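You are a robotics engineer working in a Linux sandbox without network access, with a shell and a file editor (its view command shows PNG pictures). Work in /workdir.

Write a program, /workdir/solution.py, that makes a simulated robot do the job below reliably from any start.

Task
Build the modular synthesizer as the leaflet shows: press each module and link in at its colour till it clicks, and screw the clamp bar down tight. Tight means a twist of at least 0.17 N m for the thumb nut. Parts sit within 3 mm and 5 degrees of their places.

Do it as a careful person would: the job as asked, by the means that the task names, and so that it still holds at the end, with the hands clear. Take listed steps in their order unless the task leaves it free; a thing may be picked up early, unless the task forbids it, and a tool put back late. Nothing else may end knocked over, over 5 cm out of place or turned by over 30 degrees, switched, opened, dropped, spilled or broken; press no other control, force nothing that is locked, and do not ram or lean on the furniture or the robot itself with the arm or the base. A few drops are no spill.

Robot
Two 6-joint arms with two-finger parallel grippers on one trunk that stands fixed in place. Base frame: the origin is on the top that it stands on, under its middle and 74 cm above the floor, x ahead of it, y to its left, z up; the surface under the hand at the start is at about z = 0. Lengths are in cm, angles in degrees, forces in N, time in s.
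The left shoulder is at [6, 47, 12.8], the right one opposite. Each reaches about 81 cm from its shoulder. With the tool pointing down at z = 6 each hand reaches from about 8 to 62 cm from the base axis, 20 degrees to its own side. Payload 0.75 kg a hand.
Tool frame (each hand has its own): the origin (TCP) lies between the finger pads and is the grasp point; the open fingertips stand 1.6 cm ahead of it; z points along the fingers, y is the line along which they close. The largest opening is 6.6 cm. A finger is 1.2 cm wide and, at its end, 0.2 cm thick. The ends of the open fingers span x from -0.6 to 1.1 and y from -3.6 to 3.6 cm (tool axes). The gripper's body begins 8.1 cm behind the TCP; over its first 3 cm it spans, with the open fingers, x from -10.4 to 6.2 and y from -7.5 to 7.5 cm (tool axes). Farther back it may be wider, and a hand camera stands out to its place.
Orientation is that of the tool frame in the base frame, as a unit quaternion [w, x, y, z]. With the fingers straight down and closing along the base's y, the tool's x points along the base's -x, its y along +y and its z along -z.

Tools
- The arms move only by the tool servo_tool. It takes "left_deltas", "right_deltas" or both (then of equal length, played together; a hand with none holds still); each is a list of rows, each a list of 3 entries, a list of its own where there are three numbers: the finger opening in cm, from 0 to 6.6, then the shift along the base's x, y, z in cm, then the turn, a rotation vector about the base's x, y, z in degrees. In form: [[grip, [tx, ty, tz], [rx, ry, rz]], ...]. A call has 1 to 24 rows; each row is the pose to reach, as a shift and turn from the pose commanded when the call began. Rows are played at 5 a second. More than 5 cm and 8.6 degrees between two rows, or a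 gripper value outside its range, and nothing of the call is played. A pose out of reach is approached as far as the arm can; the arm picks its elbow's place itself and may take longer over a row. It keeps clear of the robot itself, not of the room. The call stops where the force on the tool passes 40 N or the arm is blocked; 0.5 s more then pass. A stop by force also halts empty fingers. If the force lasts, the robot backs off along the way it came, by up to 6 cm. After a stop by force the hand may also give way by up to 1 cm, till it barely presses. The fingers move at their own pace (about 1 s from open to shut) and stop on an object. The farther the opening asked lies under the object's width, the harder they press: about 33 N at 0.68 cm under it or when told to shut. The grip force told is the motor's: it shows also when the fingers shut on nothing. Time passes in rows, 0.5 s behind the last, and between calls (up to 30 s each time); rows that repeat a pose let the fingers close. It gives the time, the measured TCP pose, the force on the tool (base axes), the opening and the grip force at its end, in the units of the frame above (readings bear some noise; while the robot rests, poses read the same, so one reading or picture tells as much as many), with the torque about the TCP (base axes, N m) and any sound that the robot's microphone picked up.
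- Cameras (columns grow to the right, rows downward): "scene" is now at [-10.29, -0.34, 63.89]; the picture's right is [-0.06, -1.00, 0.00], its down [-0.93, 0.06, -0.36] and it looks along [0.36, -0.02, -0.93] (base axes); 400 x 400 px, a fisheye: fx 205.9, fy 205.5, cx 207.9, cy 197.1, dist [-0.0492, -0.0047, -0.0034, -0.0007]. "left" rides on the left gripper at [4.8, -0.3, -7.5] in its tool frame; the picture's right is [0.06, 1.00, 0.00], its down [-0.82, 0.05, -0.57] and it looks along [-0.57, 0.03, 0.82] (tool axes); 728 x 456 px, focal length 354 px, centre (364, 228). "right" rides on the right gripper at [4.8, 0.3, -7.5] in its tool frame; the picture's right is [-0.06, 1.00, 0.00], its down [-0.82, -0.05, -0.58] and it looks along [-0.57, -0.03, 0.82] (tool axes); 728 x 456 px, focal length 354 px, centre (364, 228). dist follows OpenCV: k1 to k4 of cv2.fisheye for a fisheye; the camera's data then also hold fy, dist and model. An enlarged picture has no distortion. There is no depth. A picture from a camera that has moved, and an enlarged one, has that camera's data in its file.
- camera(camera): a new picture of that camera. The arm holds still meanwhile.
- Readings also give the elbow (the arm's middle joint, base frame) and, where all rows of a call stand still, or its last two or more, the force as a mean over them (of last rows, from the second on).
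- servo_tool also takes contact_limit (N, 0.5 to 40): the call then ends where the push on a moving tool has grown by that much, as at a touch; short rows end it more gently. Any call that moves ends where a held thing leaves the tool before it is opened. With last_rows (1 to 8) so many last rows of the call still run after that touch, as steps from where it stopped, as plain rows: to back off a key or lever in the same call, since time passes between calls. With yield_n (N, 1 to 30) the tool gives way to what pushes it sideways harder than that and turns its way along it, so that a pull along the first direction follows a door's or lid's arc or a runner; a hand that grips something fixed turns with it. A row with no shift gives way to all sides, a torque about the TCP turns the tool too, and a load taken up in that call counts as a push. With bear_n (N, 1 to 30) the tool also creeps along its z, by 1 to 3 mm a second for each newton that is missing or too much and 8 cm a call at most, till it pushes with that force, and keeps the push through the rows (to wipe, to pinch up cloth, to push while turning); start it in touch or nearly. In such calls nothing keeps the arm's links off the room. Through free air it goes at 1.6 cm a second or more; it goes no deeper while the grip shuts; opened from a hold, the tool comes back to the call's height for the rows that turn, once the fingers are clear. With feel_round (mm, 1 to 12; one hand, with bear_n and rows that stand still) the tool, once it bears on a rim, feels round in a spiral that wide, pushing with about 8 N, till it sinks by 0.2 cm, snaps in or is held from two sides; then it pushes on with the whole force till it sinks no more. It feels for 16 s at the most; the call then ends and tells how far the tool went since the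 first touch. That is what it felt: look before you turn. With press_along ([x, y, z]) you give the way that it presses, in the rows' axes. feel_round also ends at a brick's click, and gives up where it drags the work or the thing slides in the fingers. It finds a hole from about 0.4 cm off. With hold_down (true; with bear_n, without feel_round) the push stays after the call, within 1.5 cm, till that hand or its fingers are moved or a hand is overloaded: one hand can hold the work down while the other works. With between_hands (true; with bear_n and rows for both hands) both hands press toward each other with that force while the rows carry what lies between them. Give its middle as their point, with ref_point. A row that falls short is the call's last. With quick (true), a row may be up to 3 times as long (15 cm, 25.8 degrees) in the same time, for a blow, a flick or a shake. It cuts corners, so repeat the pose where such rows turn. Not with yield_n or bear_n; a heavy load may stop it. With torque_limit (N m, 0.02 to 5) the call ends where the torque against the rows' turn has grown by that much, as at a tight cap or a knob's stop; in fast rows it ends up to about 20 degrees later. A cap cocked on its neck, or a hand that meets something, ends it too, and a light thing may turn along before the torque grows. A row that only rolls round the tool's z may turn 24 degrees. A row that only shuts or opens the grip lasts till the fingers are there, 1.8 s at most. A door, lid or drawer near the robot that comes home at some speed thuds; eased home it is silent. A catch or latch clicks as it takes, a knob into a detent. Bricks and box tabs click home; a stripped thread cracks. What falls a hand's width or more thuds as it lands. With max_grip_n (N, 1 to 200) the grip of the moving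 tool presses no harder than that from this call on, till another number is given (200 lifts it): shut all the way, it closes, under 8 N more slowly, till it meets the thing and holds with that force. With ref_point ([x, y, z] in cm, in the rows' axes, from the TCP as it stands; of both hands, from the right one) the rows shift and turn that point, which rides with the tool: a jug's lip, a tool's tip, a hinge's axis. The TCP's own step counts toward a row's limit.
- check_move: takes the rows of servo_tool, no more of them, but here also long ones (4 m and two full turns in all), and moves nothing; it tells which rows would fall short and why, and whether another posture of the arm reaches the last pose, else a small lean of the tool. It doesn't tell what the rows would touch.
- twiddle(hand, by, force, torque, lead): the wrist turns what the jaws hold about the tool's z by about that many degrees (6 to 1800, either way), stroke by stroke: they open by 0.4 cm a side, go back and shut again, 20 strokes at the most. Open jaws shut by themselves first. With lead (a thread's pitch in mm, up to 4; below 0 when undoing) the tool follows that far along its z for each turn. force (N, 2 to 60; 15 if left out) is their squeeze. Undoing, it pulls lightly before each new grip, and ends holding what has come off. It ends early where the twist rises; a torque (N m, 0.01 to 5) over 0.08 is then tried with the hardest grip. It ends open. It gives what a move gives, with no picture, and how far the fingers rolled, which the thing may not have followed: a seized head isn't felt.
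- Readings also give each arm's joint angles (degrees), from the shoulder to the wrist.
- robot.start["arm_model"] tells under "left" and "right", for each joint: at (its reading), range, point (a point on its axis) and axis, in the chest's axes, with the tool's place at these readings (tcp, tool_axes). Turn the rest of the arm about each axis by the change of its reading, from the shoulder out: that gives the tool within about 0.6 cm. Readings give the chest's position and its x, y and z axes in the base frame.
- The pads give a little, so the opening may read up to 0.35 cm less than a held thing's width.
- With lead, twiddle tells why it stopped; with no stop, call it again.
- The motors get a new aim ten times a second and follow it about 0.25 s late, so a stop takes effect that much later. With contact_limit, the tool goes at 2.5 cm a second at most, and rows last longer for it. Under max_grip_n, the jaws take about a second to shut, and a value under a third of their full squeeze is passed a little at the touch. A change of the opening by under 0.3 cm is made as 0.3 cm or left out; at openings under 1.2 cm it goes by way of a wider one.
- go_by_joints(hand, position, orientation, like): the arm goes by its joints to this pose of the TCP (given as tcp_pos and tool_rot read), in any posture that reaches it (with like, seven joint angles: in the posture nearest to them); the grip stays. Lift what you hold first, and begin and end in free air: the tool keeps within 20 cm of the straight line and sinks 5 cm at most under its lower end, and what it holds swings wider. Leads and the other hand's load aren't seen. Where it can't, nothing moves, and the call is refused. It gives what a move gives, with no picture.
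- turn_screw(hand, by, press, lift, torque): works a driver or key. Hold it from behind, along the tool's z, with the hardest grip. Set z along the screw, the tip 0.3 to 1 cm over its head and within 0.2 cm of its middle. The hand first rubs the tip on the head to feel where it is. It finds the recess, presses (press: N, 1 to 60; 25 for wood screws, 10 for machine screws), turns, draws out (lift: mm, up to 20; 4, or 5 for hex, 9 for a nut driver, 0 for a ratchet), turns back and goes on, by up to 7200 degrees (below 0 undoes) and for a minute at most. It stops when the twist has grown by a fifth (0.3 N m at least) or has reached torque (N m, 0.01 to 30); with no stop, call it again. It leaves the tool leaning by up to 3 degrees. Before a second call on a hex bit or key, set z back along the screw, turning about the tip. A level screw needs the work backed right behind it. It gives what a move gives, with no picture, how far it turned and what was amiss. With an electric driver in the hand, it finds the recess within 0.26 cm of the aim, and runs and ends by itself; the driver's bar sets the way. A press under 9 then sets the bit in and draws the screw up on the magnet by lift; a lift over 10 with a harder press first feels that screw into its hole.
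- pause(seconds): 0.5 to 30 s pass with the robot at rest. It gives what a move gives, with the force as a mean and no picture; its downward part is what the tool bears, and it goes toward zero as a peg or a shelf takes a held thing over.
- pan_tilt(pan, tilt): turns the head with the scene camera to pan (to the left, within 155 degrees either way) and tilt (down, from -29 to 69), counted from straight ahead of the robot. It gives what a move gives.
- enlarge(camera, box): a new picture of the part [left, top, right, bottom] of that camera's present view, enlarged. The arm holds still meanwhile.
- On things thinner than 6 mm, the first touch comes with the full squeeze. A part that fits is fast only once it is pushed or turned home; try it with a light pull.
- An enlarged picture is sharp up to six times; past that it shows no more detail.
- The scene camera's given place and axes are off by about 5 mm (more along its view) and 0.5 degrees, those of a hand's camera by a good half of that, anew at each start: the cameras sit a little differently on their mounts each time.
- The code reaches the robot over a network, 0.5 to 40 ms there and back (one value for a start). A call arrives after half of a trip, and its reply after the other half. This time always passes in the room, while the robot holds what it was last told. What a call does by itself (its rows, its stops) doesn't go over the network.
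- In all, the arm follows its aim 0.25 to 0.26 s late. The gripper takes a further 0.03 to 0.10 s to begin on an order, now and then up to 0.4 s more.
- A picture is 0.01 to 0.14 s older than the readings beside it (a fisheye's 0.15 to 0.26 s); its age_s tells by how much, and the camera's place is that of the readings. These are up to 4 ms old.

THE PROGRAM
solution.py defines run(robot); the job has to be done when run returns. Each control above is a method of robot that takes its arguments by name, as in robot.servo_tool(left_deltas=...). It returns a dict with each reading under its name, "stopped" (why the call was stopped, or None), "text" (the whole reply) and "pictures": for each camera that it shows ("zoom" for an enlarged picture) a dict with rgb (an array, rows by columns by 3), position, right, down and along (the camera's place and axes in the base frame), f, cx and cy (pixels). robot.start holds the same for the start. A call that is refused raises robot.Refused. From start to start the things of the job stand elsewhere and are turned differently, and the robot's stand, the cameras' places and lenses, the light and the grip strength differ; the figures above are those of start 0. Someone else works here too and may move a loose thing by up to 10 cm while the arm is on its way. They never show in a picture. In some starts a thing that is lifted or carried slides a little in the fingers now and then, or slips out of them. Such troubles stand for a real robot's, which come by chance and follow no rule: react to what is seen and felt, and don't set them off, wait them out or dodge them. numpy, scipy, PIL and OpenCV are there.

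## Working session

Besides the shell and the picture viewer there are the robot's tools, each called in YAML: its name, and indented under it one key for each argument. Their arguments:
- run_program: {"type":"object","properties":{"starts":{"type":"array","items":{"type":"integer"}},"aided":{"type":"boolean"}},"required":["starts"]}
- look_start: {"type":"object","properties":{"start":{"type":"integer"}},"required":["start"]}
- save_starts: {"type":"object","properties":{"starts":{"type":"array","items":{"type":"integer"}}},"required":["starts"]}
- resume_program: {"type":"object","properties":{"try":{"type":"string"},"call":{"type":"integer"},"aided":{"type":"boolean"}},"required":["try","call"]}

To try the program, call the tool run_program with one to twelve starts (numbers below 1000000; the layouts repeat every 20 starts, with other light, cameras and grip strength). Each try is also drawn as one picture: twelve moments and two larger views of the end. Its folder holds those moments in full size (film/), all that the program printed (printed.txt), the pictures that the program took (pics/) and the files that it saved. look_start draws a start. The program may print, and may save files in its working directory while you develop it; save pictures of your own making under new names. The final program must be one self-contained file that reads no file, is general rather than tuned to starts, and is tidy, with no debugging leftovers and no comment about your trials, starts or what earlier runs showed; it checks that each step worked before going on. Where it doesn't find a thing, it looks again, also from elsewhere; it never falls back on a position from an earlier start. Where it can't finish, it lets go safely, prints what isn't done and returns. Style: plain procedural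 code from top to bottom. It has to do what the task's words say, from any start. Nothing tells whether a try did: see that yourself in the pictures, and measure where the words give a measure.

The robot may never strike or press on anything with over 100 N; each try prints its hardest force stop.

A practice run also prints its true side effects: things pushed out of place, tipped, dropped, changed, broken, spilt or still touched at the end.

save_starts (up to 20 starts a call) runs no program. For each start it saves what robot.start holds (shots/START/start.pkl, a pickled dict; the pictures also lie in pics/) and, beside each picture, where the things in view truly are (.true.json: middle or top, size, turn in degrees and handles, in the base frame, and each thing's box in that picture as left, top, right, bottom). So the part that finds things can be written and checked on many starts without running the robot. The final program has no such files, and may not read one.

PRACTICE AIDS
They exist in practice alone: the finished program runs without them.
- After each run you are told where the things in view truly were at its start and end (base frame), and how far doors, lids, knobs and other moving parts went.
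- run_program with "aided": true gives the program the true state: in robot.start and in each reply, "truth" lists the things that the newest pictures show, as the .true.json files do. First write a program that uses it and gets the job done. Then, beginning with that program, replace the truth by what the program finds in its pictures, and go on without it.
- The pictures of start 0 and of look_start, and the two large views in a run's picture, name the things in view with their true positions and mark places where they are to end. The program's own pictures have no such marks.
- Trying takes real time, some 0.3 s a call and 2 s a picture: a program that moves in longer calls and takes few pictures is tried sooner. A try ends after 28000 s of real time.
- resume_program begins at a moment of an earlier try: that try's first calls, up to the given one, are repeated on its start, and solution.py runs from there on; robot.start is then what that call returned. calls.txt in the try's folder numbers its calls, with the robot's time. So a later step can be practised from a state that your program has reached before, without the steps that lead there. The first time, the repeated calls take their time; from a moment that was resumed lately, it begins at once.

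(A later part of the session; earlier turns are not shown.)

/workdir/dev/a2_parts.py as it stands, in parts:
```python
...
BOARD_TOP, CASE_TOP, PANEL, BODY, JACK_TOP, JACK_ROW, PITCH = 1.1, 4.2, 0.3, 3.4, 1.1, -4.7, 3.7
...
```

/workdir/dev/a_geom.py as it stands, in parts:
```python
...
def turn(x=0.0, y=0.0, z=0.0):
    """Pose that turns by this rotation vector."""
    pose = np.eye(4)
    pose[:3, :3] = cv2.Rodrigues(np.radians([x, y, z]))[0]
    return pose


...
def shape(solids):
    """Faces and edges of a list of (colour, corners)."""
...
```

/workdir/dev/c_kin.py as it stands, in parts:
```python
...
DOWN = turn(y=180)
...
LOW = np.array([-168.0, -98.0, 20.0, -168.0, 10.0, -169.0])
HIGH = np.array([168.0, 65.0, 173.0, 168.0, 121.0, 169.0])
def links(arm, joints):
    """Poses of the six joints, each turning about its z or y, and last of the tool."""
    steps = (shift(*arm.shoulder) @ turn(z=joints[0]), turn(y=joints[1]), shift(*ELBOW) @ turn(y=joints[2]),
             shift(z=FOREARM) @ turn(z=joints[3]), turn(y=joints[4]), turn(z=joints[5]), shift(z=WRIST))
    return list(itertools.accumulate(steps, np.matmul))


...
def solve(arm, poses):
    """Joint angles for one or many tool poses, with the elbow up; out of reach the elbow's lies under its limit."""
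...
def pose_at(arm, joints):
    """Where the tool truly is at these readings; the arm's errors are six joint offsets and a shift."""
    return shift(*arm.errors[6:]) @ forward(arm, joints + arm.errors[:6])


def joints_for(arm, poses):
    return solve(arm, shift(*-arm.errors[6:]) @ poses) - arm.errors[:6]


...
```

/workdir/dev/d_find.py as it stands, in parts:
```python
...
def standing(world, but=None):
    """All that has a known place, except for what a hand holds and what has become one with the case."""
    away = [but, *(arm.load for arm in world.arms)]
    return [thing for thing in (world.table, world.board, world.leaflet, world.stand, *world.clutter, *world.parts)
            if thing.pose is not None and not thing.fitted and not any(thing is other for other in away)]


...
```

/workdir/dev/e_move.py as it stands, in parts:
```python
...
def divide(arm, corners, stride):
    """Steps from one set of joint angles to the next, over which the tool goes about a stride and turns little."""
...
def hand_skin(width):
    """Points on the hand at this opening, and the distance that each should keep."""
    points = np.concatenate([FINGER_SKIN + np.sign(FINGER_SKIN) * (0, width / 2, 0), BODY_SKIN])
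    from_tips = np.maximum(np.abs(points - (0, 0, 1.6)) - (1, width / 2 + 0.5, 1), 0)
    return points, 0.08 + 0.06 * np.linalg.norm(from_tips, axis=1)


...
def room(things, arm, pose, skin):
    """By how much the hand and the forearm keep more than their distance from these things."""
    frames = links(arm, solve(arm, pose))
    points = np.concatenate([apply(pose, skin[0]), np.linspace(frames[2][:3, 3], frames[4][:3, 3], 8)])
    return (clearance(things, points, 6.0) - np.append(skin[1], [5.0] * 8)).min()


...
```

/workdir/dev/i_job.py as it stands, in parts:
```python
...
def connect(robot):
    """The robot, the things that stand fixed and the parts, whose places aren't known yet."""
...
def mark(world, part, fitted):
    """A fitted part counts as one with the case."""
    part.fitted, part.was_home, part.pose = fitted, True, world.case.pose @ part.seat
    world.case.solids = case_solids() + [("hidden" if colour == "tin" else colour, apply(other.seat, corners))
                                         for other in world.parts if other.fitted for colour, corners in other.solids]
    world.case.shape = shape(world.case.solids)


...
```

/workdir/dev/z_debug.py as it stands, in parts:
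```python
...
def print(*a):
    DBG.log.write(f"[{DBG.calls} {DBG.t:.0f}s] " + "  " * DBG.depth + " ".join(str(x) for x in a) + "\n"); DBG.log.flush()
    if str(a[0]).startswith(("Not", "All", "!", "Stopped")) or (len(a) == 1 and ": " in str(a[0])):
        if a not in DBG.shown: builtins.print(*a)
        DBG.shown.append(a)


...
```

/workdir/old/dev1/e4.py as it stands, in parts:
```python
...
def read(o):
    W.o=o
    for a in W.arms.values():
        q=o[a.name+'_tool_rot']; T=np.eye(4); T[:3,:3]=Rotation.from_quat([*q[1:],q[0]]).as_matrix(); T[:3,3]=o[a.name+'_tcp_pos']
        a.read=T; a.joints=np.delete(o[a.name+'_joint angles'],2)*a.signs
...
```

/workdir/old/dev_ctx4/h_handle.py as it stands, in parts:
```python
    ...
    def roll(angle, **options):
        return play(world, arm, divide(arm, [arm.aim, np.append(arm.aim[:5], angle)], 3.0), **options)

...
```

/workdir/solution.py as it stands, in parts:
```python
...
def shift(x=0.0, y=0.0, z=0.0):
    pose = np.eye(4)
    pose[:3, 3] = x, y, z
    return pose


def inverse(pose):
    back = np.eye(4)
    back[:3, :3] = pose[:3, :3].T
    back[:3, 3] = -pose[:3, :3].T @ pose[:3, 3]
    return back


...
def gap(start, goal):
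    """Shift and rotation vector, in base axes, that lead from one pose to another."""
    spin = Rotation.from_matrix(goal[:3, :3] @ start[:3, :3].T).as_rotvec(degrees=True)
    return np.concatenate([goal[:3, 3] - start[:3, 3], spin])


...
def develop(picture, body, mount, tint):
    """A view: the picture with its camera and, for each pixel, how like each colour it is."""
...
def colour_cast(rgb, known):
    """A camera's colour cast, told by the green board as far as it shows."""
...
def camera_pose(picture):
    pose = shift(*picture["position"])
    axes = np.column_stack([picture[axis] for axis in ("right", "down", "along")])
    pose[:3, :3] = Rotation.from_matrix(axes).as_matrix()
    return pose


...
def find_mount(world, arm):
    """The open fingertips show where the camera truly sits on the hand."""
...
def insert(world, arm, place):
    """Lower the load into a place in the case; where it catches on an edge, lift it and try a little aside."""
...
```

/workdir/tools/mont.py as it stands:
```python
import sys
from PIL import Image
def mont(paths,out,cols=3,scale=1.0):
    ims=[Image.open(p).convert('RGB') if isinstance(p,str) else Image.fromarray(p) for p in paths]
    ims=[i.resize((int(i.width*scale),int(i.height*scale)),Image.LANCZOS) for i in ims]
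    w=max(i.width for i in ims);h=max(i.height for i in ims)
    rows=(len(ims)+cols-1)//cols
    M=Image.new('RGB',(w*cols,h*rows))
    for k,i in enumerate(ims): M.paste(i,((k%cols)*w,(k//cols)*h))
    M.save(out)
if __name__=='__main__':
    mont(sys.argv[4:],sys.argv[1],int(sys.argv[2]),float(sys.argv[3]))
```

View /workdir/view/a.png

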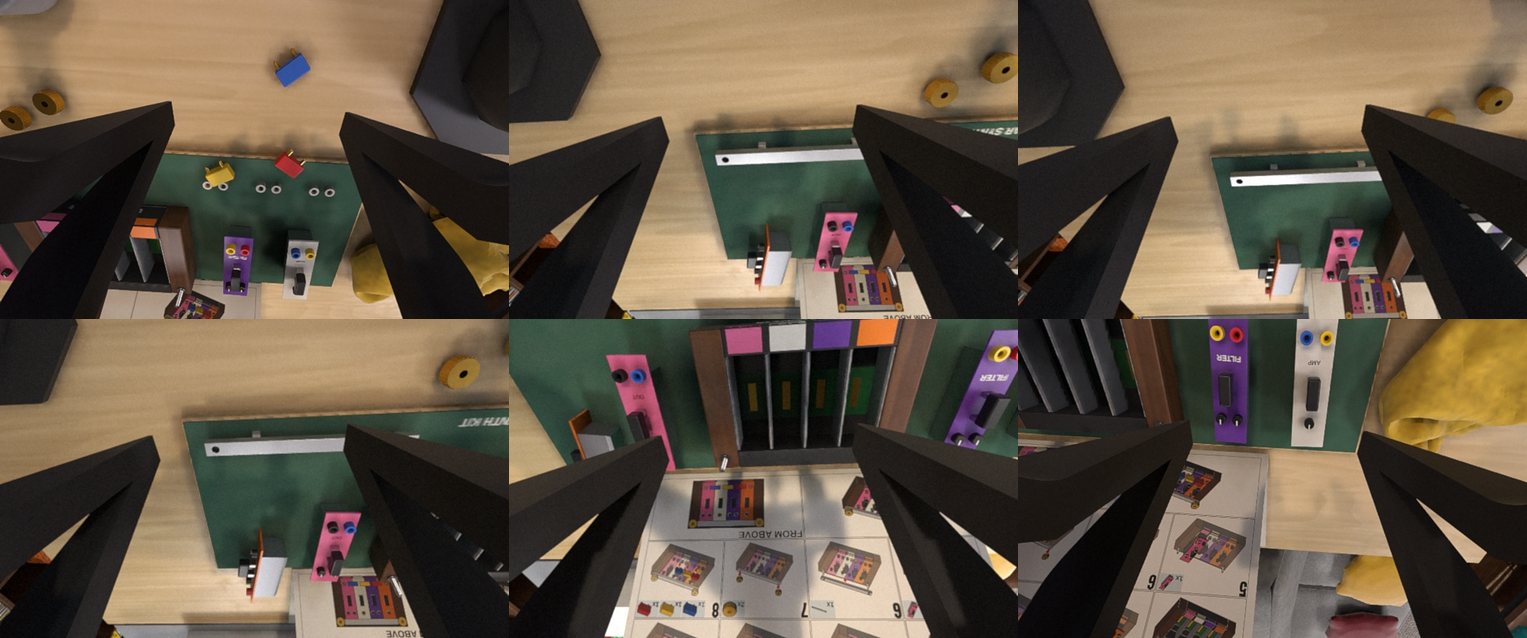

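```bash
cd /workdir; cat > /tmp/t40.py <<'E'
import sys, glob, json, os, re
sys.path.insert(0,'/workdir')
import numpy as np, cv2
from types import SimpleNamespace
import importlib.util
spec=importlib.util.spec_from_file_location('S', os.environ.get('SOL','/workdir/solution.py')); S=importlib.util.module_from_spec(spec); spec.loader.exec_module(S)
np.set_printoptions(precision=2,suppress=True,linewidth=200)
import pickle
st=pickle.load(open(sorted(glob.glob('/workdir/shots/*/start.pkl'))[0],'rb'))
def nominal(name):
    pose=S.shift(*st[f'{name}_tcp_pos']); pose[:3,:3]=S.Rotation.from_quat(np.roll(st[f'{name}_tool_rot'],-1)).as_matrix()
    return S.inverse(pose)@S.camera_pose(st['pictures'][name])
def load(f):
    p=json.load(open(f[:-4]+'.json')); p['rgb']=cv2.imread(f)[...,::-1].copy(); return p
def one(run):
    out=[]
    for name in ('left','right'):
        fs=sorted((f for f in glob.glob(f'{run}/pics/*_{name}.png')), key=lambda f:int(os.path.basename(f).split('_')[0]))[1:2]
        for f in fs:
            p=load(f)
            arm=SimpleNamespace(name=name,width=6.59,mount=nominal(name),tint=np.ones(3),pose=np.eye(4))
            def hv(world,arm):
                arm.tint=S.colour_cast(p['rgb'],arm.tint)
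                return S.develop(p,arm,arm.mount,arm.tint)
            S.hand_view=hv
            rec={}
            rf=S.fit
            def fit(views,things,wanted,free,*a):
                rec['pre']=free[0][0].pose
                r=rf(views,things,wanted,free,*a); rec['m']=wanted[0].match; rec['n']=wanted[0].sighted; rec['pose']=free[0][0].pose; return r
            S.fit=fit
            m0=arm.mount
            ok=S.find_mount(None,arm); S.fit=rf
            out.append(f"{os.path.basename(run)} {name} {ok} f {p['f']} match {rec['m']:.2f}/{rec['n']} pre {S.gap(m0,rec['pre'])[:3]} d {S.gap(m0,rec['pose'])}")
    return out
if __name__=='__main__':
    from multiprocessing import Pool
    with Pool(os.cpu_count()) as P:
        for o in P.imap(one, sys.argv[1:]):
            print('\n'.join(o))
E
nproc; time python3 /tmp/t40.py runs/036_* runs/033_* runs/029_*
```

```text
2
036_start138 left True f 353.8 match 0.96/78 pre [-0.2  -0.08  0.16] d [-0.22 -0.1   0.22  0.1  -0.05 -0.29]
036_start138 right False f 353.8 match 0.50/84 pre [-0.32  0.28  1.  ] d [-0.16  0.41  0.66 -0.15  0.03  0.1 ]
036_start139 left True f 353.8 match 0.91/76 pre [-0.08  0.28 -0.08] d [-0.1   0.22 -0.16  0.13 -0.06 -0.32]
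036_start139 right True f 353.8 match 0.88/76 pre [ 0.16  0.16 -0.08] d [ 0.11  0.11 -0.04  0.07 -0.01 -0.  ]
036_start140 left True f 353.8 match 0.88/76 pre [0.04 0.4  0.28] d [-0.02  0.42  0.2   0.03 -0.01 -0.24]
036_start140 right True f 353.8 match 0.92/71 pre [ 0.16  0.04 -0.32] d [ 0.16  0.07 -0.3  -0.05 -0.04  0.17]
036_start141 left True f 353.8 match 0.97/71 pre [ 0.28  0.16 -0.32] d [ 0.27  0.17 -0.28  0.09 -0.04 -0.34]
036_start141 right True f 353.8 match 0.89/71 pre [ 0.04  0.04 -0.44] d [ 0.09  0.02 -0.57  0.11 -0.03 -0.14]
036_start142 left True f 353.8 match 0.99/72 pre [-0.08  0.16 -0.2 ] d [-0.08  0.1  -0.28  0.04 -0.09 -0.25]
036_start142 right True f 353.8 match 0.88/78 pre [-0.08  0.4   0.28] d [-0.07  0.34  0.24  0.05  0.02 -0.  ]
036_start143 left True f 353.8 match 0.85/73 pre [-0.08  0.52 -0.32] d [-0.06  0.47 -0.32  0.1  -0.09 -0.4 ]
036_start143 right True f 353.8 match 0.82/67 pre [ 0.4   0.16 -0.68] d [ 0.44  0.1  -0.75 -0.01 -0.03  0.02]
036_start144 left True f 353.8 match 0.91/78 pre [-0.2   0.04  0.52] d [-0.14  0.04  0.36 -0.   -0.04 -0.18]
036_start144 right True f 353.8 match 0.71/73 pre [ 0.28  0.4  -0.08] d [ 0.27  0.34 -0.08 -0.01  0.   -0.08]
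036_start145 left True f 353.8 match 0.88/74 pre [-0.2   0.04 -0.2 ] d [-0.17  0.08 -0.29  0.01 -0.08 -0.16]
036_start145 right True f 353.8 match 0.88/75 pre [-0.08  0.16  0.04] d [-0.09  0.13  0.03  0.09 -0.02 -0.09]
036_start146 left True f 353.8 match 0.97/73 pre [ 0.04 -0.08 -0.2 ] d [ 0.   -0.05 -0.26 -0.03 -0.08 -0.02]
036_start146 right True f 353.8 match 0.92/79 pre [-0.44  0.16  0.28] d [-0.41  0.21  0.14  0.1  -0.01 -0.02]
036_start147 left True f 353.8 match 0.96/78 pre [-0.2  0.4  0.4] d [-0.24  0.4   0.43  0.04 -0.04 -0.31]
036_start147 right True f 353.8 match 0.94/68 pre [ 0.64  0.28 -0.56] d [ 0.66  0.23 -0.69 -0.12 -0.05  0.15]
036_start148 left True f 353.8 match 0.93/76 pre [-0.32  0.16  0.04] d [-0.35  0.11 -0.03 -0.1  -0.05 -0.01]
036_start148 right True f 353.8 match 0.96/77 pre [-0.08  0.16  0.28] d [-0.11  0.12  0.21  0.13 -0.01 -0.12]
036_start149 left False f 353.8 match 0.50/72 pre [-0.08  0.28 -0.32] d [-0.1   0.31 -0.28 -0.03 -0.05 -0.04]
036_start149 right True f 353.8 match 0.95/73 pre [ 0.28 -0.08  0.04] d [ 0.3  -0.03 -0.03 -0.02 -0.04  0.16]
033_start126 left True f 353.8 match 0.94/68 pre [ 0.4  -0.2  -0.56] d [ 0.33 -0.26 -0.6   0.14 -0.05 -0.25]
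033_start126 right True f 353.8 match 0.92/75 pre [-0.2  -0.08 -0.2 ] d [-0.16 -0.1  -0.23  0.16 -0.06 -0.16]
033_start127 left True f 353.8 match 0.93/73 pre [ 0.04 -0.2  -0.32] d [-0.04 -0.22 -0.21  0.06 -0.04 -0.18]
033_start127 right True f 353.8 match 0.91/77 pre [-0.08  0.16  0.28] d [-0.05  0.18  0.22 -0.01 -0.01  0.14]
033_start128 left True f 353.8 match 0.84/75 pre [-0.2   0.16  0.04] d [-0.23  0.11  0.1   0.09 -0.06 -0.33]
033_start128 right True f 353.8 match 0.93/73 pre [ 0.28 -0.32 -0.32] d [ 0.23 -0.35 -0.36  0.18 -0.04 -0.15]
033_start129 left True f 353.8 match 0.89/73 pre [ 0.16 -0.08 -0.08] d [ 0.12 -0.06 -0.08  0.16 -0.03 -0.39]
033_start129 right True f 353.8 match 0.91/78 pre [-0.32  0.28  0.28] d [-0.37  0.28  0.29  0.01 -0.03  0.11]
033_start130 left True f 353.8 match 0.99/73 pre [ 0.16 -0.08 -0.08] d [ 0.13 -0.11 -0.08 -0.01 -0.05 -0.07]
033_start130 right True f 353.8 match 0.93/73 pre [ 0.04  0.16 -0.2 ] d [ 0.07  0.11 -0.23  0.08 -0.04 -0.05]
033_start131 left True f 353.8 match 0.94/80 pre [-0.2   0.04  0.64] d [-0.17 -0.    0.55  0.02 -0.04 -0.1 ]
033_start131 right True f 353.8 match 0.95/77 pre [-0.2   0.28  0.28] d [-0.23  0.27  0.21  0.11  0.01 -0.01]
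033_start132 left True f 353.8 match 0.83/76 pre [-0.2  -0.2   0.04] d [-0.14 -0.26 -0.06 -0.05 -0.08  0.04]
033_start132 right True f 353.8 match 0.91/79 pre [ 0.04 -0.2   0.4 ] d [ 0.05 -0.17  0.4   0.02 -0.    0.11]
033_start133 left True f 353.8 match 0.89/71 pre [ 0.4   0.28 -0.56] d [ 0.34  0.26 -0.51  0.03 -0.04 -0.21]
033_start133 right True f 353.8 match 0.92/73 pre [ 0.04  0.28 -0.08] d [ 0.06  0.28 -0.2   0.08  0.02 -0.09]
033_start134 left True f 353.8 match 1.00/77 pre [-0.32  0.16  0.16] d [-0.34  0.12  0.15  0.13 -0.1  -0.45]
033_start134 right True f 353.8 match 0.96/77 pre [-0.08  0.04  0.28] d [-0.13  0.03  0.26  0.06 -0.02  0.03]
033_start135 left True f 353.8 match 0.99/73 pre [-0.32  0.4  -0.08] d [-0.38  0.42 -0.08  0.08 -0.08 -0.37]
033_start135 right True f 353.8 match 0.91/76 pre [ 0.16 -0.2  -0.08] d [ 0.1  -0.17  0.03  0.07 -0.07 -0.1 ]
033_start136 left True f 353.8 match 0.77/75 pre [ 0.04 -0.08  0.04] d [ 0.03 -0.13 -0.03 -0.02 -0.03  0.01]
033_start136 right True f 353.8 match 0.74/81 pre [-0.32  0.04  0.52] d [-0.36 -0.    0.47  0.07 -0.01 -0.06]
033_start137 left True f 353.8 match 0.82/73 pre [-0.32  0.16 -0.2 ] d [-0.29  0.17 -0.34 -0.08 -0.12 -0.03]
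033_start137 right True f 353.8 match 1.00/73 pre [-0.2   0.28 -0.2 ] d [-0.16  0.31 -0.25 -0.01 -0.05  0.09]
029_start112 left True f 353.8 match 0.90/73 pre [ 0.16 -0.08 -0.08] d [ 0.11 -0.1  -0.09 -0.03 -0.04 -0.03]
029_start112 right True f 353.8 match 0.96/74 pre [0.16 0.04 0.16] d [ 0.12 -0.01  0.07  0.06 -0.06 -0.02]
029_start113 left True f 353.8 match 0.95/75 pre [0.04 0.16 0.16] d [ 0.01  0.09  0.05  0.02 -0.02 -0.18]
029_start113 right True f 353.8 match 0.96/76 pre [0.16 0.28 0.16] d [ 0.09  0.31  0.17 -0.01 -0.02  0.1 ]
029_start114 left True f 353.8 match 0.99/78 pre [-0.2  -0.2   0.16] d [-0.19 -0.19  0.11 -0.   -0.01 -0.19]
029_start114 right True f 353.8 match 0.88/75 pre [-0.2   0.16 -0.08] d [-0.19  0.17 -0.16  0.07 -0.04 -0.04]
029_start115 left True f 353.8 match 0.94/84 pre [-0.44  0.28  0.64] d [-0.51  0.31  0.71  0.01 -0.05 -0.24]
029_start115 right True f 353.8 match 0.84/69 pre [ 0.64  0.28 -0.68] d [ 0.63  0.31 -0.66 -0.    0.02 -0.05]
029_start116 left True f 353.8 match 0.79/76 pre [-0.2   0.16  0.16] d [-0.18  0.13  0.15  0.06 -0.04 -0.16]
029_start116 right True f 353.8 match 0.78/74 pre [ 0.28  0.28 -0.08] d [ 0.25  0.28  0.02 -0.16  0.    0.21]
029_start117 left True f 353.8 match 0.94/72 pre [-0.2   0.16 -0.44] d [-0.25  0.14 -0.4  -0.12 -0.1   0.04]
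029_start117 right True f 353.8 match 0.95/77 pre [0.04 0.16 0.4 ] d [ 0.08  0.18  0.28  0.   -0.01  0.01]
029_start118 left True f 353.8 match 0.93/73 pre [ 0.28 -0.2   0.04] d [ 0.22 -0.26 -0.05  0.11 -0.   -0.25]
029_start118 right True f 353.8 match 0.85/75 pre [-0.08  0.16  0.16] d [-0.04  0.21  0.09  0.07  0.02 -0.07]
029_start119 left True f 353.8 match 0.90/70 pre [ 0.28 -0.08 -0.2 ] d [ 0.29 -0.08 -0.38  0.08 -0.01 -0.17]
029_start119 right True f 353.8 match 0.93/73 pre [0.52 0.28 0.04] d [ 0.47  0.3   0.03  0.05  0.02 -0.09]
029_start120 left True f 353.8 match 0.88/76 pre [0.16 0.16 0.16] d [ 0.16  0.13  0.13  0.04 -0.01 -0.14]
029_start120 right True f 353.8 match 0.91/69 pre [ 0.28  0.04 -0.56] d [ 0.29 -0.02 -0.54 -0.06 -0.07  0.16]
029_start121 left True f 353.8 match 0.99/79 pre [-0.32  0.4   0.16] d [-0.39  0.31  0.15  0.02 -0.03 -0.27]
029_start121 right True f 353.8 match 0.99/74 pre [0.04 0.04 0.04] d [ 0.03  0.08  0.01  0.08 -0.04 -0.06]
029_start122 left True f 353.8 match 0.99/79 pre [-0.44  0.16  0.4 ] d [-0.42  0.18  0.38 -0.05 -0.04 -0.19]
029_start122 right True f 353.8 match 0.88/76 pre [0.28 0.04 0.04] d [ 0.22 -0.01  0.06 -0.09 -0.03  0.22]
029_start123 left True f 353.8 match 0.78/79 pre [-0.32 -0.2   0.28] d [-0.39 -0.2   0.3   0.06 -0.04 -0.21]
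029_start123 right True f 353.8 match 0.84/76 pre [-0.2  -0.08  0.04] d [-0.16 -0.04 -0.    0.11 -0.05 -0.08]
real	0m5.561s
user	0m9.410s
sys	0m0.847s
```

```bash
cd /workdir; ls runs/036_start145/pics | grep png | sort -n | tail -120 | tr '\n' ' '; echo; tail -150 runs/036_start145/calls.txt | awk '{printf "%s:%s:%s ", $1, $2, substr($4,1,5)}'
```

```text
388_right.png 393_right.png 395_right.png 400_right.png 402_right.png 409_right.png 410_zoom.png 435_right.png 438_right.png 439_right.png 461_right.png 464_right.png 469_right.png 472_right.png 478_right.png 484_right.png 491_right.png 496_right.png 498_right.png 499_zoom.png 518_right.png 522_right.png 525_right.png 532_right.png 539_right.png 559_left.png 565_left.png 568_left.png 575_left.png 578_left.png 585_left.png 587_left.png 594_left.png 602_left.png 609_left.png 610_zoom.png 621_left.png 641_left.png 648_left.png 655_left.png 673_left.png 676_left.png 693_left.png 698_left.png 716_left.png 720_left.png 737_left.png 755_left.png 772_left.png 777_left.png 794_left.png 811_left.png 829_left.png 846_left.png 849_left.png 867_left.png 886_left.png 896_right.png 901_right.png 908_right.png 912_right.png 919_right.png 925_zoom.png 926_zoom.png 927_zoom.png 928_zoom.png 929_zoom.png 930_zoom.png 935_right.png 940_right.png 942_right.png 947_right.png 964_right.png 968_right.png 971_right.png 978_right.png 1001_left.png 1010_right.png 1012_right.png 1020_right.png 1027_right.png 1032_right.png 1035_right.png 1040_right.png 1042_right.png 1046_right.png 1047_zoom.png 1058_right.png 1076_right.png 1079_right.png 1087_right.png 1090_right.png 1108_right.png 1126_right.png 1145_right.png 1147_right.png 1165_right.png 1183_right.png 1202_right.png 1206_right.png 1224_right.png 1242_right.png 1248_right.png 1267_right.png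 1285_right.png 1303_right.png 1314_right.png 1321_left.png 1325_left.png 1328_left.png 1333_left.png 1337_left.png 1341_left.png 1343_left.png 1349_left.png 1350_zoom.png 1361_left.png 1364_left.png 1365_zoom.png 1372_left.png 
1161:1431.9:servo 1162:1431.9:camer 1163:1433.5:servo 1164:1434.2:servo 1165:1435.3:servo 1166:1436.5:servo 1167:1437.6:servo 1168:1438.7:servo 1169:1439.9:servo 1170:1441.0:servo 1171:1442.1:servo 1172:1443.2:servo 1173:1444.4:servo 1174:1445.5:servo 1175:1446.4:servo 1176:1447.8:servo 1177:1450.7:servo 1178:1453.6:servo 1179:1454.9:servo 1180:1455.0:camer 1181:1456.2:servo 1182:1457.1:servo 1183:1458.0:servo 1184:1459.0:servo 1185:1459.9:servo 1186:1459.9:camer 1187:1461.5:servo 1188:1462.3:servo 1189:1463.4:servo 1190:1464.5:servo 1191:1465.6:servo 1192:1466.8:servo 1193:1467.9:servo 1194:1469.0:servo 1195:1470.2:servo 1196:1471.3:servo 1197:1472.4:servo 1198:1473.5:servo 1199:1474.5:servo 1200:1475.8:servo 1201:1478.7:servo 1202:1481.7:servo 1203:1483.0:servo 1204:1483.0:camer 1205:1484.6:servo 1206:1485.4:servo 1207:1486.5:servo 1208:1487.6:servo 1209:1488.8:servo 1210:1489.9:servo 1211:1491.0:servo 1212:1492.1:servo 1213:1493.3:servo 1214:1494.4:servo 1215:1495.5:servo 1216:1496.7:servo 1217:1497.6:servo 1218:1499.7:servo 1219:1502.7:servo 1220:1505.6:servo 1221:1506.9:servo 1222:1507.0:camer 1223:1508.6:servo 1224:1509.3:servo 1225:1510.4:servo 1226:1511.5:servo 1227:1512.7:servo 1228:1513.8:servo 1229:1514.9:servo 1230:1516.1:servo 1231:1517.2:servo 1232:1518.3:servo 1233:1519.5:servo 1234:1520.6:servo 1235:1521.6:servo 1236:1522.9:servo 1237:1525.9:servo 1238:1528.8:servo 1239:1530.1:servo 1240:1530.1:camer 1241:1531.9:servo 1242:1532.7:servo 1243:1533.8:servo 1244:1534.9:servo 1245:1536.0:servo 1246:1537.2:servo 1247:1537.9:servo 1248:1538.6:servo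 1249:1540.0:servo 1250:1541.3:servo 1251:1541.3:camer 1252:1544.8:servo 1253:1547.5:servo 1254:1550.7:servo 1255:1553.6:servo 1256:1555.0:servo 1257:1555.0:camer 1258:1556.8:servo 1259:1559.9:servo 1260:1561.2:servo 1261:1561.3:camer 1262:1562.3:servo 1263:1563.2:servo 1264:1563.2:camer 1265:1564.7:servo 1266:1565.6:servo 1267:1566.9:servo 1268:1568.2:servo 1269:1568.2:camer 1270:1571.5:servo 1271:1574.6:servo 1272:1575.9:servo 1273:1575.9:camer 1274:1577.4:servo 1275:1578.4:servo 1276:1579.3:servo 1277:1579.3:camer 1278:1580.7:servo 1279:1580.8:camer 1280:1582.0:servo 1281:1583.0:servo 1282:1583.9:servo 1283:1584.8:servo 1284:1585.7:servo 1285:1585.8:camer 1286:1586.1:enlar 1287:1587.3:servo 1288:1588.2:servo 1289:1589.1:servo 1290:1590.1:servo 1291:1591.0:servo 1292:1591.9:servo 1293:1592.8:servo 1294:1593.8:servo 1295:1594.7:servo 1296:1595.6:servo 1297:1595.7:camer 1298:1596.9:servo 1299:1597.9:servo 1300:1597.9:camer 1301:1598.2:enlar 1302:1599.8:servo 1303:1600.7:servo 1304:1601.7:servo 1305:1602.6:servo 1306:1603.5:servo 1307:1604.5:servo 1308:1604.5:camer 1309:1606.0:servo 1310:1607.3:servo 
```

View /workdir/runs/036_start145/film.png

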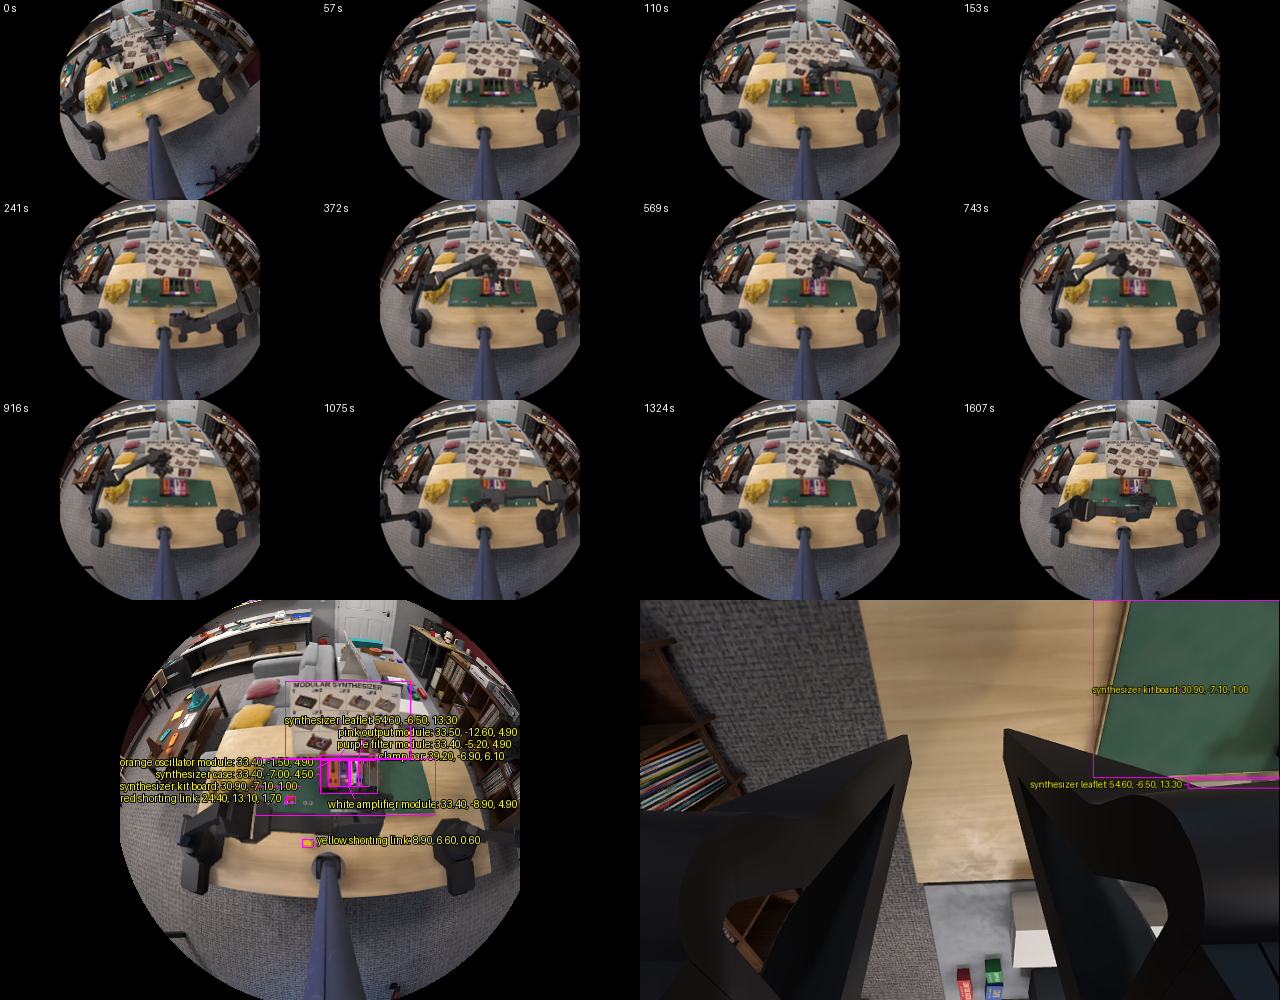

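```bash
cd /workdir; P=runs/036_start145/pics; python3 tools/mont.py view/a.png 3 0.7 $P/1349_left.png $P/1361_left.png $P/1372_left.png runs/036_start145/film/$(ls runs/036_start145/film | tail -1); ls runs/036_start145/film; cat $P/1372_left.json; cat /tmp/t34.py; cat dev/c_kin.py; sed -n 68,86p dev/a2_parts.py; grep -n -B1 -A14 "^def standing\|^def find_clutter" dev/*.py | cut -d- -f3-
```

```text
00_0s.png
01_57s.png
02_110s.png
03_153s.png
04_241s.png
05_372s.png
06_569s.png
07_743s.png
08_916s.png
09_1075s.png
10_1324s.png
11_1607s.png
{"position": [17.84, -11.29, 7.99], "right": [0.0345, 0.9989, -0.0299], "down": [-0.0912, 0.0329, 0.9953], "along": [0.9952, -0.0316, 0.0923], "f": 353.8, "cx": 364.0, "cy": 228.0, "age_s": 0.093}exec(open('/tmp/t30.py').read())
import re
ims=[]
for arg in sys.argv[1:]:
    run,c,name=arg.split(':'); name=name.replace('_',' '); c=int(c)
    w,arm,v=state(run,c); p=[p for p in w.parts if p.name==name][0]
    hunt(w,v,p,foot(p),0.8,askew(p)); tell_ends(w,v,p)
    t=time.time(); m=plan(w,p,w.case.pose@shift(z=LET_GO[p.kind])@p.seat)
    print(run[4:],c,name,middle(p).round(1),'z',p.pose[:3,2].round(2),f"{p.sighted}/{p.match:.2f} {time.time()-t:.0f}s",show(m))
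    t=time.time()
    try:
        m=tight_move(w,p,1); tool=m.start@m.hold.pose@m.skew; pts,mg=hand_skin(m.opening)
        print('    tight',m.arm.name,m.hold.width,m.hold.cost,'lean',round(angle(-tool[:3,2],UP)),'room',round(room(standing(w,p),m.arm,tool,(pts,0*mg)),2),'tip',apply(tool,(0.3,0,1.6))-middle(p),f'{time.time()-t:.0f}s')
        a=m.arm; a.hold=m.hold; a.pose=a.origin=tool; a.width=m.hold.width; a.load=p; a.carried=centred(inverse(tool)@p.pose,m.hold)
        set_down=lambda w,a,t: print('    down at',apply(t@a.carried,MIDDLES[p.kind]),t is a.origin)
        t=time.time(); put_back(w,a); print(f'    {time.time()-t:.0f}s'); a.load=None
    except Mishap as e: print('    none',f'{time.time()-t:.0f}s')
    im=draw(v,standing(w),[p,w.board,w.leaflet]); u=to_pixels(v,middle(p)[None])[0].astype(int); x=np.clip(u[0]-150,0,728-300); y=np.clip(u[1]-120,0,456-240)
    im=cv2.resize(im[y:y+240,x:x+300],None,fx=1.25,fy=1.25); cv2.putText(im,f'{run[9:]} {c}',(4,16),0,0.55,(255,255,0),2); ims.append(im)
while len(ims)%4: ims.append(ims[0]*0)
cv2.imwrite('/workdir/view/a.png',np.vstack([np.hstack(ims[k:k+4]) for k in range(0,len(ims),4)])[...,::-1])

# ---------------------------------------------------------------- the arms' kinematics

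DOWN = turn(y=180)
ELBOW, FOREARM, WRIST = (5.955, 0.0, 30.0), 30.0, 19.98
AXES = (2, 1, 1, 2, 1, 2)
LOW = np.array([-168.0, -98.0, 20.0, -168.0, 10.0, -169.0])
HIGH = np.array([168.0, 65.0, 173.0, 168.0, 121.0, 169.0])


def links(arm, joints):
    """Poses of the six joints, each turning about its z or y, and last of the tool."""
    steps = (shift(*arm.shoulder) @ turn(z=joints[0]), turn(y=joints[1]), shift(*ELBOW) @ turn(y=joints[2]),
             shift(z=FOREARM) @ turn(z=joints[3]), turn(y=joints[4]), turn(z=joints[5]), shift(z=WRIST))
    return list(itertools.accumulate(steps, np.matmul))


def forward(arm, joints):
    return links(arm, joints)[-1]


def jacobian(arm, joints):
    """How the tool shifts and turns for a degree of each joint."""
    *frames, tool = links(arm, joints)
    axes = np.array([frame[:3, axis] for frame, axis in zip(frames, AXES)])
    levers = tool[:3, 3] - np.array(frames)[:, :3, 3]
    return np.column_stack([np.radians(np.cross(axes, levers)), axes]).T


def solve(arm, poses):
    """Joint angles for one or many tool poses, with the elbow up; out of reach the elbow's lies under its limit."""
    x, y, z = np.moveaxis(poses[..., :3, 3] - WRIST * poses[..., :3, 2] - arm.shoulder, -1, 0)
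    upper, bend = size(ELBOW), np.arctan2(ELBOW[0], ELBOW[2])
    fold = np.arccos(np.clip((x * x + y * y + z * z - upper ** 2 - FOREARM ** 2) / (2 * upper * FOREARM), -1, 1))
    lift = np.arctan2(np.hypot(x, y), z) - np.arctan2(FOREARM * np.sin(fold), upper + FOREARM * np.cos(fold))
    waist, pitch = np.arctan2(y, x), lift + fold
    side = np.stack([-np.sin(waist), np.cos(waist), 0 * waist], -1)
    along = np.stack([np.cos(waist) * np.sin(pitch), np.sin(waist) * np.sin(pitch), np.cos(pitch)], -1)
    rest = np.stack([np.cross(side, along), side, along], -2) @ poses[..., :3, :3]
    wrist = [np.arctan2(rest[..., 1, 2], rest[..., 0, 2]), np.arccos(np.clip(rest[..., 2, 2], -1, 1)),
             np.arctan2(rest[..., 2, 1], -rest[..., 2, 0])]
    return np.degrees(np.stack([waist, lift - bend, fold + bend, *wrist], -1))


def pose_at(arm, joints):
    """Where the tool truly is at these readings; the arm's errors are six joint offsets and a shift."""
    return shift(*arm.errors[6:]) @ forward(arm, joints + arm.errors[:6])


def joints_for(arm, poses):
    return solve(arm, shift(*-arm.errors[6:]) @ poses) - arm.errors[:6]


def strain(joints, spare=0.0):
    """A cost that rises toward the joints' limits and is endless where less than spare is left."""
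    left = np.minimum(joints - LOW, HIGH - joints).min(-1)
    return np.where(left < spare, np.inf, (np.maximum(25 - left, 0) / 25) ** 2)
            ("table", block(both(33), both(12.5), (0, BOARD_TOP - 0.01)))] + sockets + rests


def leaflet_solids():
    """A tent of card; origin: the middle of its footprint."""
    return [("white", np.concatenate([block(both(21), both(9.65), (0,)), block(both(21), both(0.1), (26.5,))]))]


def stand_solids():
    """The robot's own mast and the feet of its arms, in the base frame."""
    mast = np.concatenate([lathe(0, 0, (3.6, 0), sides=8), lathe(-11, 0, (4.5, 50), sides=8)])
    solids = [lathe(0, 0, (5.4, 0), (5.4, 1), (4, 7), sides=12), mast]
    for y in both(47):
        solids += [lathe(6, y, (11, 0), (11, 1.2), sides=12),
                   lathe(6, y, (8, 0), (10, 7), (10, 13), (7.5, 17), sides=12)]
    return [("hidden", corners) for corners in solids]


def finger_solids(sections, width, colour="hidden"):

dev/d_find.py:49:def standing(world, but=None):
    """All that has a known place, except for what a hand holds and what has become one with the case."""
    away = [but, *(arm.load for arm in world.arms)]
    return [thing for thing in (world.table, world.board, world.leaflet, world.stand, *world.clutter, *world.parts)
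            if thing.pose is not None and not thing.fitted and not any(thing is other for other in away)]


def doubt_of(thing, guessed=False):
    """How far a thing may be from where it was last seen, or from a mere guess.

    The bar's sides mirror their surroundings, so its outline doesn't tell its roll: it is taken to lie on a face.
    """
    if guessed:
        doubt = spreads(1, 0.02, 0.1, 8) if thing.kind == "case" else spreads(1, 0.4, 10, 10)
    else:


dev/d_find.py:250:def find_clutter(world, view):
    """Large patches on the table that are no part of the kit count as heaps to keep clear of."""
    world.clutter = []
    bare = np.max([view.layers[LAYERS[name]] for name in ("table", "white", "black", "green")], axis=0) > 0.3
    for cells in plan_patches(view, ~bare & ~silhouette(view, standing(world)[1:], 9), 1.5, 2.6, 70):
        hull, centre = cv2.convexHull(cells)[:, 0], cells.mean(0)
        hull = cv2.approxPolyDP(hull, 0.5, True)[:, 0]
        rings = [np.column_stack([centre + (hull - centre) * part, np.full(len(hull), z)])
                 for part, z in ((1, 0), (0.92, 4), (0.5, 9))]
        world.clutter.append(new_thing("heap", "heap", [("any", np.concatenate(rings))], np.eye(4)))
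```

View /workdir/view/a.png

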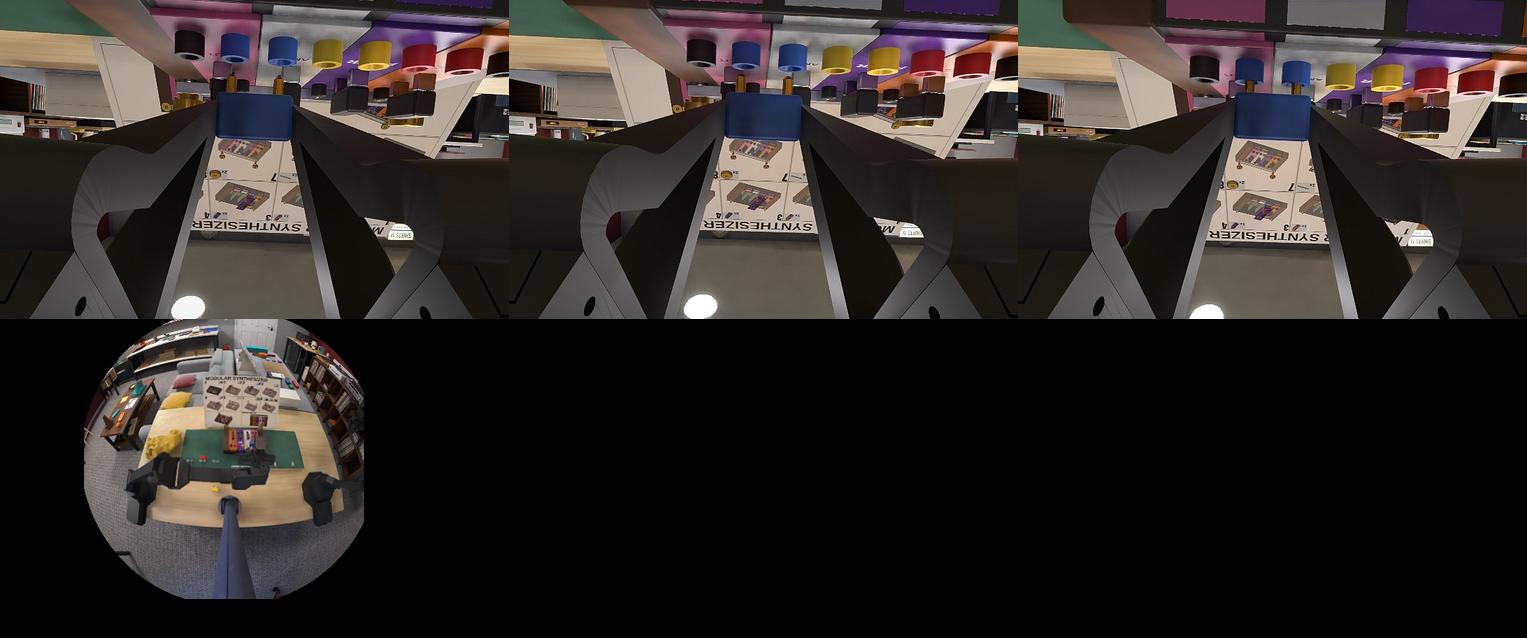

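```bash
cd /workdir; cat /tmp/t30.py; cat > /tmp/t41.py <<'E'
exec(open('/tmp/t30.py').read())
import json
w,arm,v=None,None,None
st=pickle.load(open('/workdir/shots/5/start.pkl','rb'))
robot=SimpleNamespace(start=st)
w=connect(robot)
arm=w.arms[0]
p=json.load(open('/workdir/runs/036_start145/pics/1372_left.json'))
tool=camera_pose(p)@inverse(arm.mount)@shift(z=-3)
w.board.pose=shift(30.8,-7.1,0)@turn(z=-90); w.case.pose=shift(33.4,-7,1.1+3.3)@turn(z=-90); w.leaflet.pose=shift(54.6,-6.5,0)@turn(z=-90)
print(w.case.shape.low,w.case.shape.high)
w.case.pose[2,3]=BOARD_TOP-w.case.shape.low[2]
for q in w.parts[1:8]: mark(w,q,True)
arm.aim=arm.joints=solve(arm,tool); arm.pose=tool; arm.width=arm.grip=3.4
print(arm.aim, tool[:3,3], links(arm,arm.aim)[4][:3,3])
goal=shift(24,1.22*47,30)@DOWN; end=joints_for(arm,goal); start=arm.aim; skin=hand_skin(3.4); print(end)
for up, tuck in ((0, 0), (8, 0), (16, 6), (14, 22), (28, 14), (36, 36), (52, 50)):
    lift = np.array([0, -up, tuck, 0, 0, 0])
    corners = [start, np.clip(start + lift, LOW, HIGH), np.clip(end + lift, LOW, HIGH), end] if up else [start, end]
    path = divide(arm, corners, 3.0)
    print(up,tuck,{t.name:round(min(room([t],arm,pose_at(arm,j),skin) for j in path),1) for t in standing(w)})
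print({t.name:round(room([t],arm,tool,skin),1) for t in standing(w)})
E
python3 /tmp/t41.py
```

```text
exec(open('/workdir/tools/vis.py').read())
def show(m): return m and " > ".join(f"{x.arm.name[0]} w{x.hold.width} l{x.hold.lean} c{x.hold.cost:.1f} o{x.opening:.1f} ({angle(-(x.start @ x.hold.pose)[:3, 2], UP):.0f}/{angle(-(x.end @ x.hold.pose)[:3, 2], UP):.0f}) t{angle(x.start[:3, 2], UP):.0f} to {x.end[:3, 3].round()}" for x in m)
def laststate(run,pred):
    f=open(f'/workdir/runs/{run}/states.pkl','rb'); out=None
    try:
        while True:
            s=pickle.load(f)
            if pred(s): out=s['call']
    except EOFError: return out
def setup(run,name,pic,armname):
    c=laststate(run,lambda s: s['arm']==armname and not s['parts'][name][1] and s['load']!=name)
    w,arm,v=state(run,c)
    p=load_pic(pic); 
    # arm pose from the camera's pose
    first=pickle.load(open(f'/workdir/shots/{int(run.split("start")[1])%20}/start.pkl','rb'))
    m0=inverse(read_pose(first,armname))@camera_pose(first['pictures'][armname])
    arm.joints=arm.aim=arm.looked_at=solve(arm,camera_pose(p)@inverse(m0)); arm.pose=pose_at(arm,arm.joints); arm.width=6.59
    v=develop(p,arm,arm.mount,arm.tint); v.riders=[(shape(finger_solids(FINGER_SHADE,arm.width)),np.eye(4))]
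    part=[q for q in w.parts if q.name==name][0]; part.pose=None; part.fitted=False
    for a in w.arms: a.load=None
    register(w,arm,v,None)
    return w,arm,v,part
def ray_spot(v,px,z):
    cam=camera_of(v); d=cam[:3,:3]@np.array([(px[0]-v.centre[0])/v.f,(px[1]-v.centre[1])/v.f,1]); return cam[:3,3]+d*(z-cam[2,3])/d[2]
[-10.3   -7.01  -4.2 ] [10.3   7.    2.55]
[-89.17  55.5   44.29  61.01  82.01 -95.19] [ 24.17 -11.52   9.87] [  6.85 -10.66  19.8 ]
[ 29.91 -26.85 101.95  -0.   104.9   29.91]
0 0 {'table': np.float64(1.0), 'board': np.float64(1.0), 'leaflet': np.float64(1.0), 'stand': np.float64(1.0), 'case': np.float64(1.0)}
8 0 {'table': np.float64(1.0), 'board': np.float64(1.0), 'leaflet': np.float64(1.0), 'stand': np.float64(1.0), 'case': np.float64(1.0)}
16 6 {'table': np.float64(1.0), 'board': np.float64(1.0), 'leaflet': np.float64(1.0), 'stand': np.float64(1.0), 'case': np.float64(1.0)}
14 22 {'table': np.float64(1.0), 'board': np.float64(1.0), 'leaflet': np.float64(1.0), 'stand': np.float64(1.0), 'case': np.float64(1.0)}
28 14 {'table': np.float64(1.0), 'board': np.float64(1.0), 'leaflet': np.float64(1.0), 'stand': np.float64(1.0), 'case': np.float64(1.0)}
36 36 {'table': np.float64(1.0), 'board': np.float64(1.0), 'leaflet': np.float64(1.0), 'stand': np.float64(0.9), 'case': np.float64(1.0)}
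52 50 {'table': np.float64(1.0), 'board': np.float64(1.0), 'leaflet': np.float64(1.0), 'stand': np.float64(-5.5), 'case': np.float64(1.0)}
{'table': np.float64(1.0), 'board': np.float64(1.0), 'leaflet': np.float64(1.0), 'stand': np.float64(1.0), 'case': np.float64(1.0)}
```

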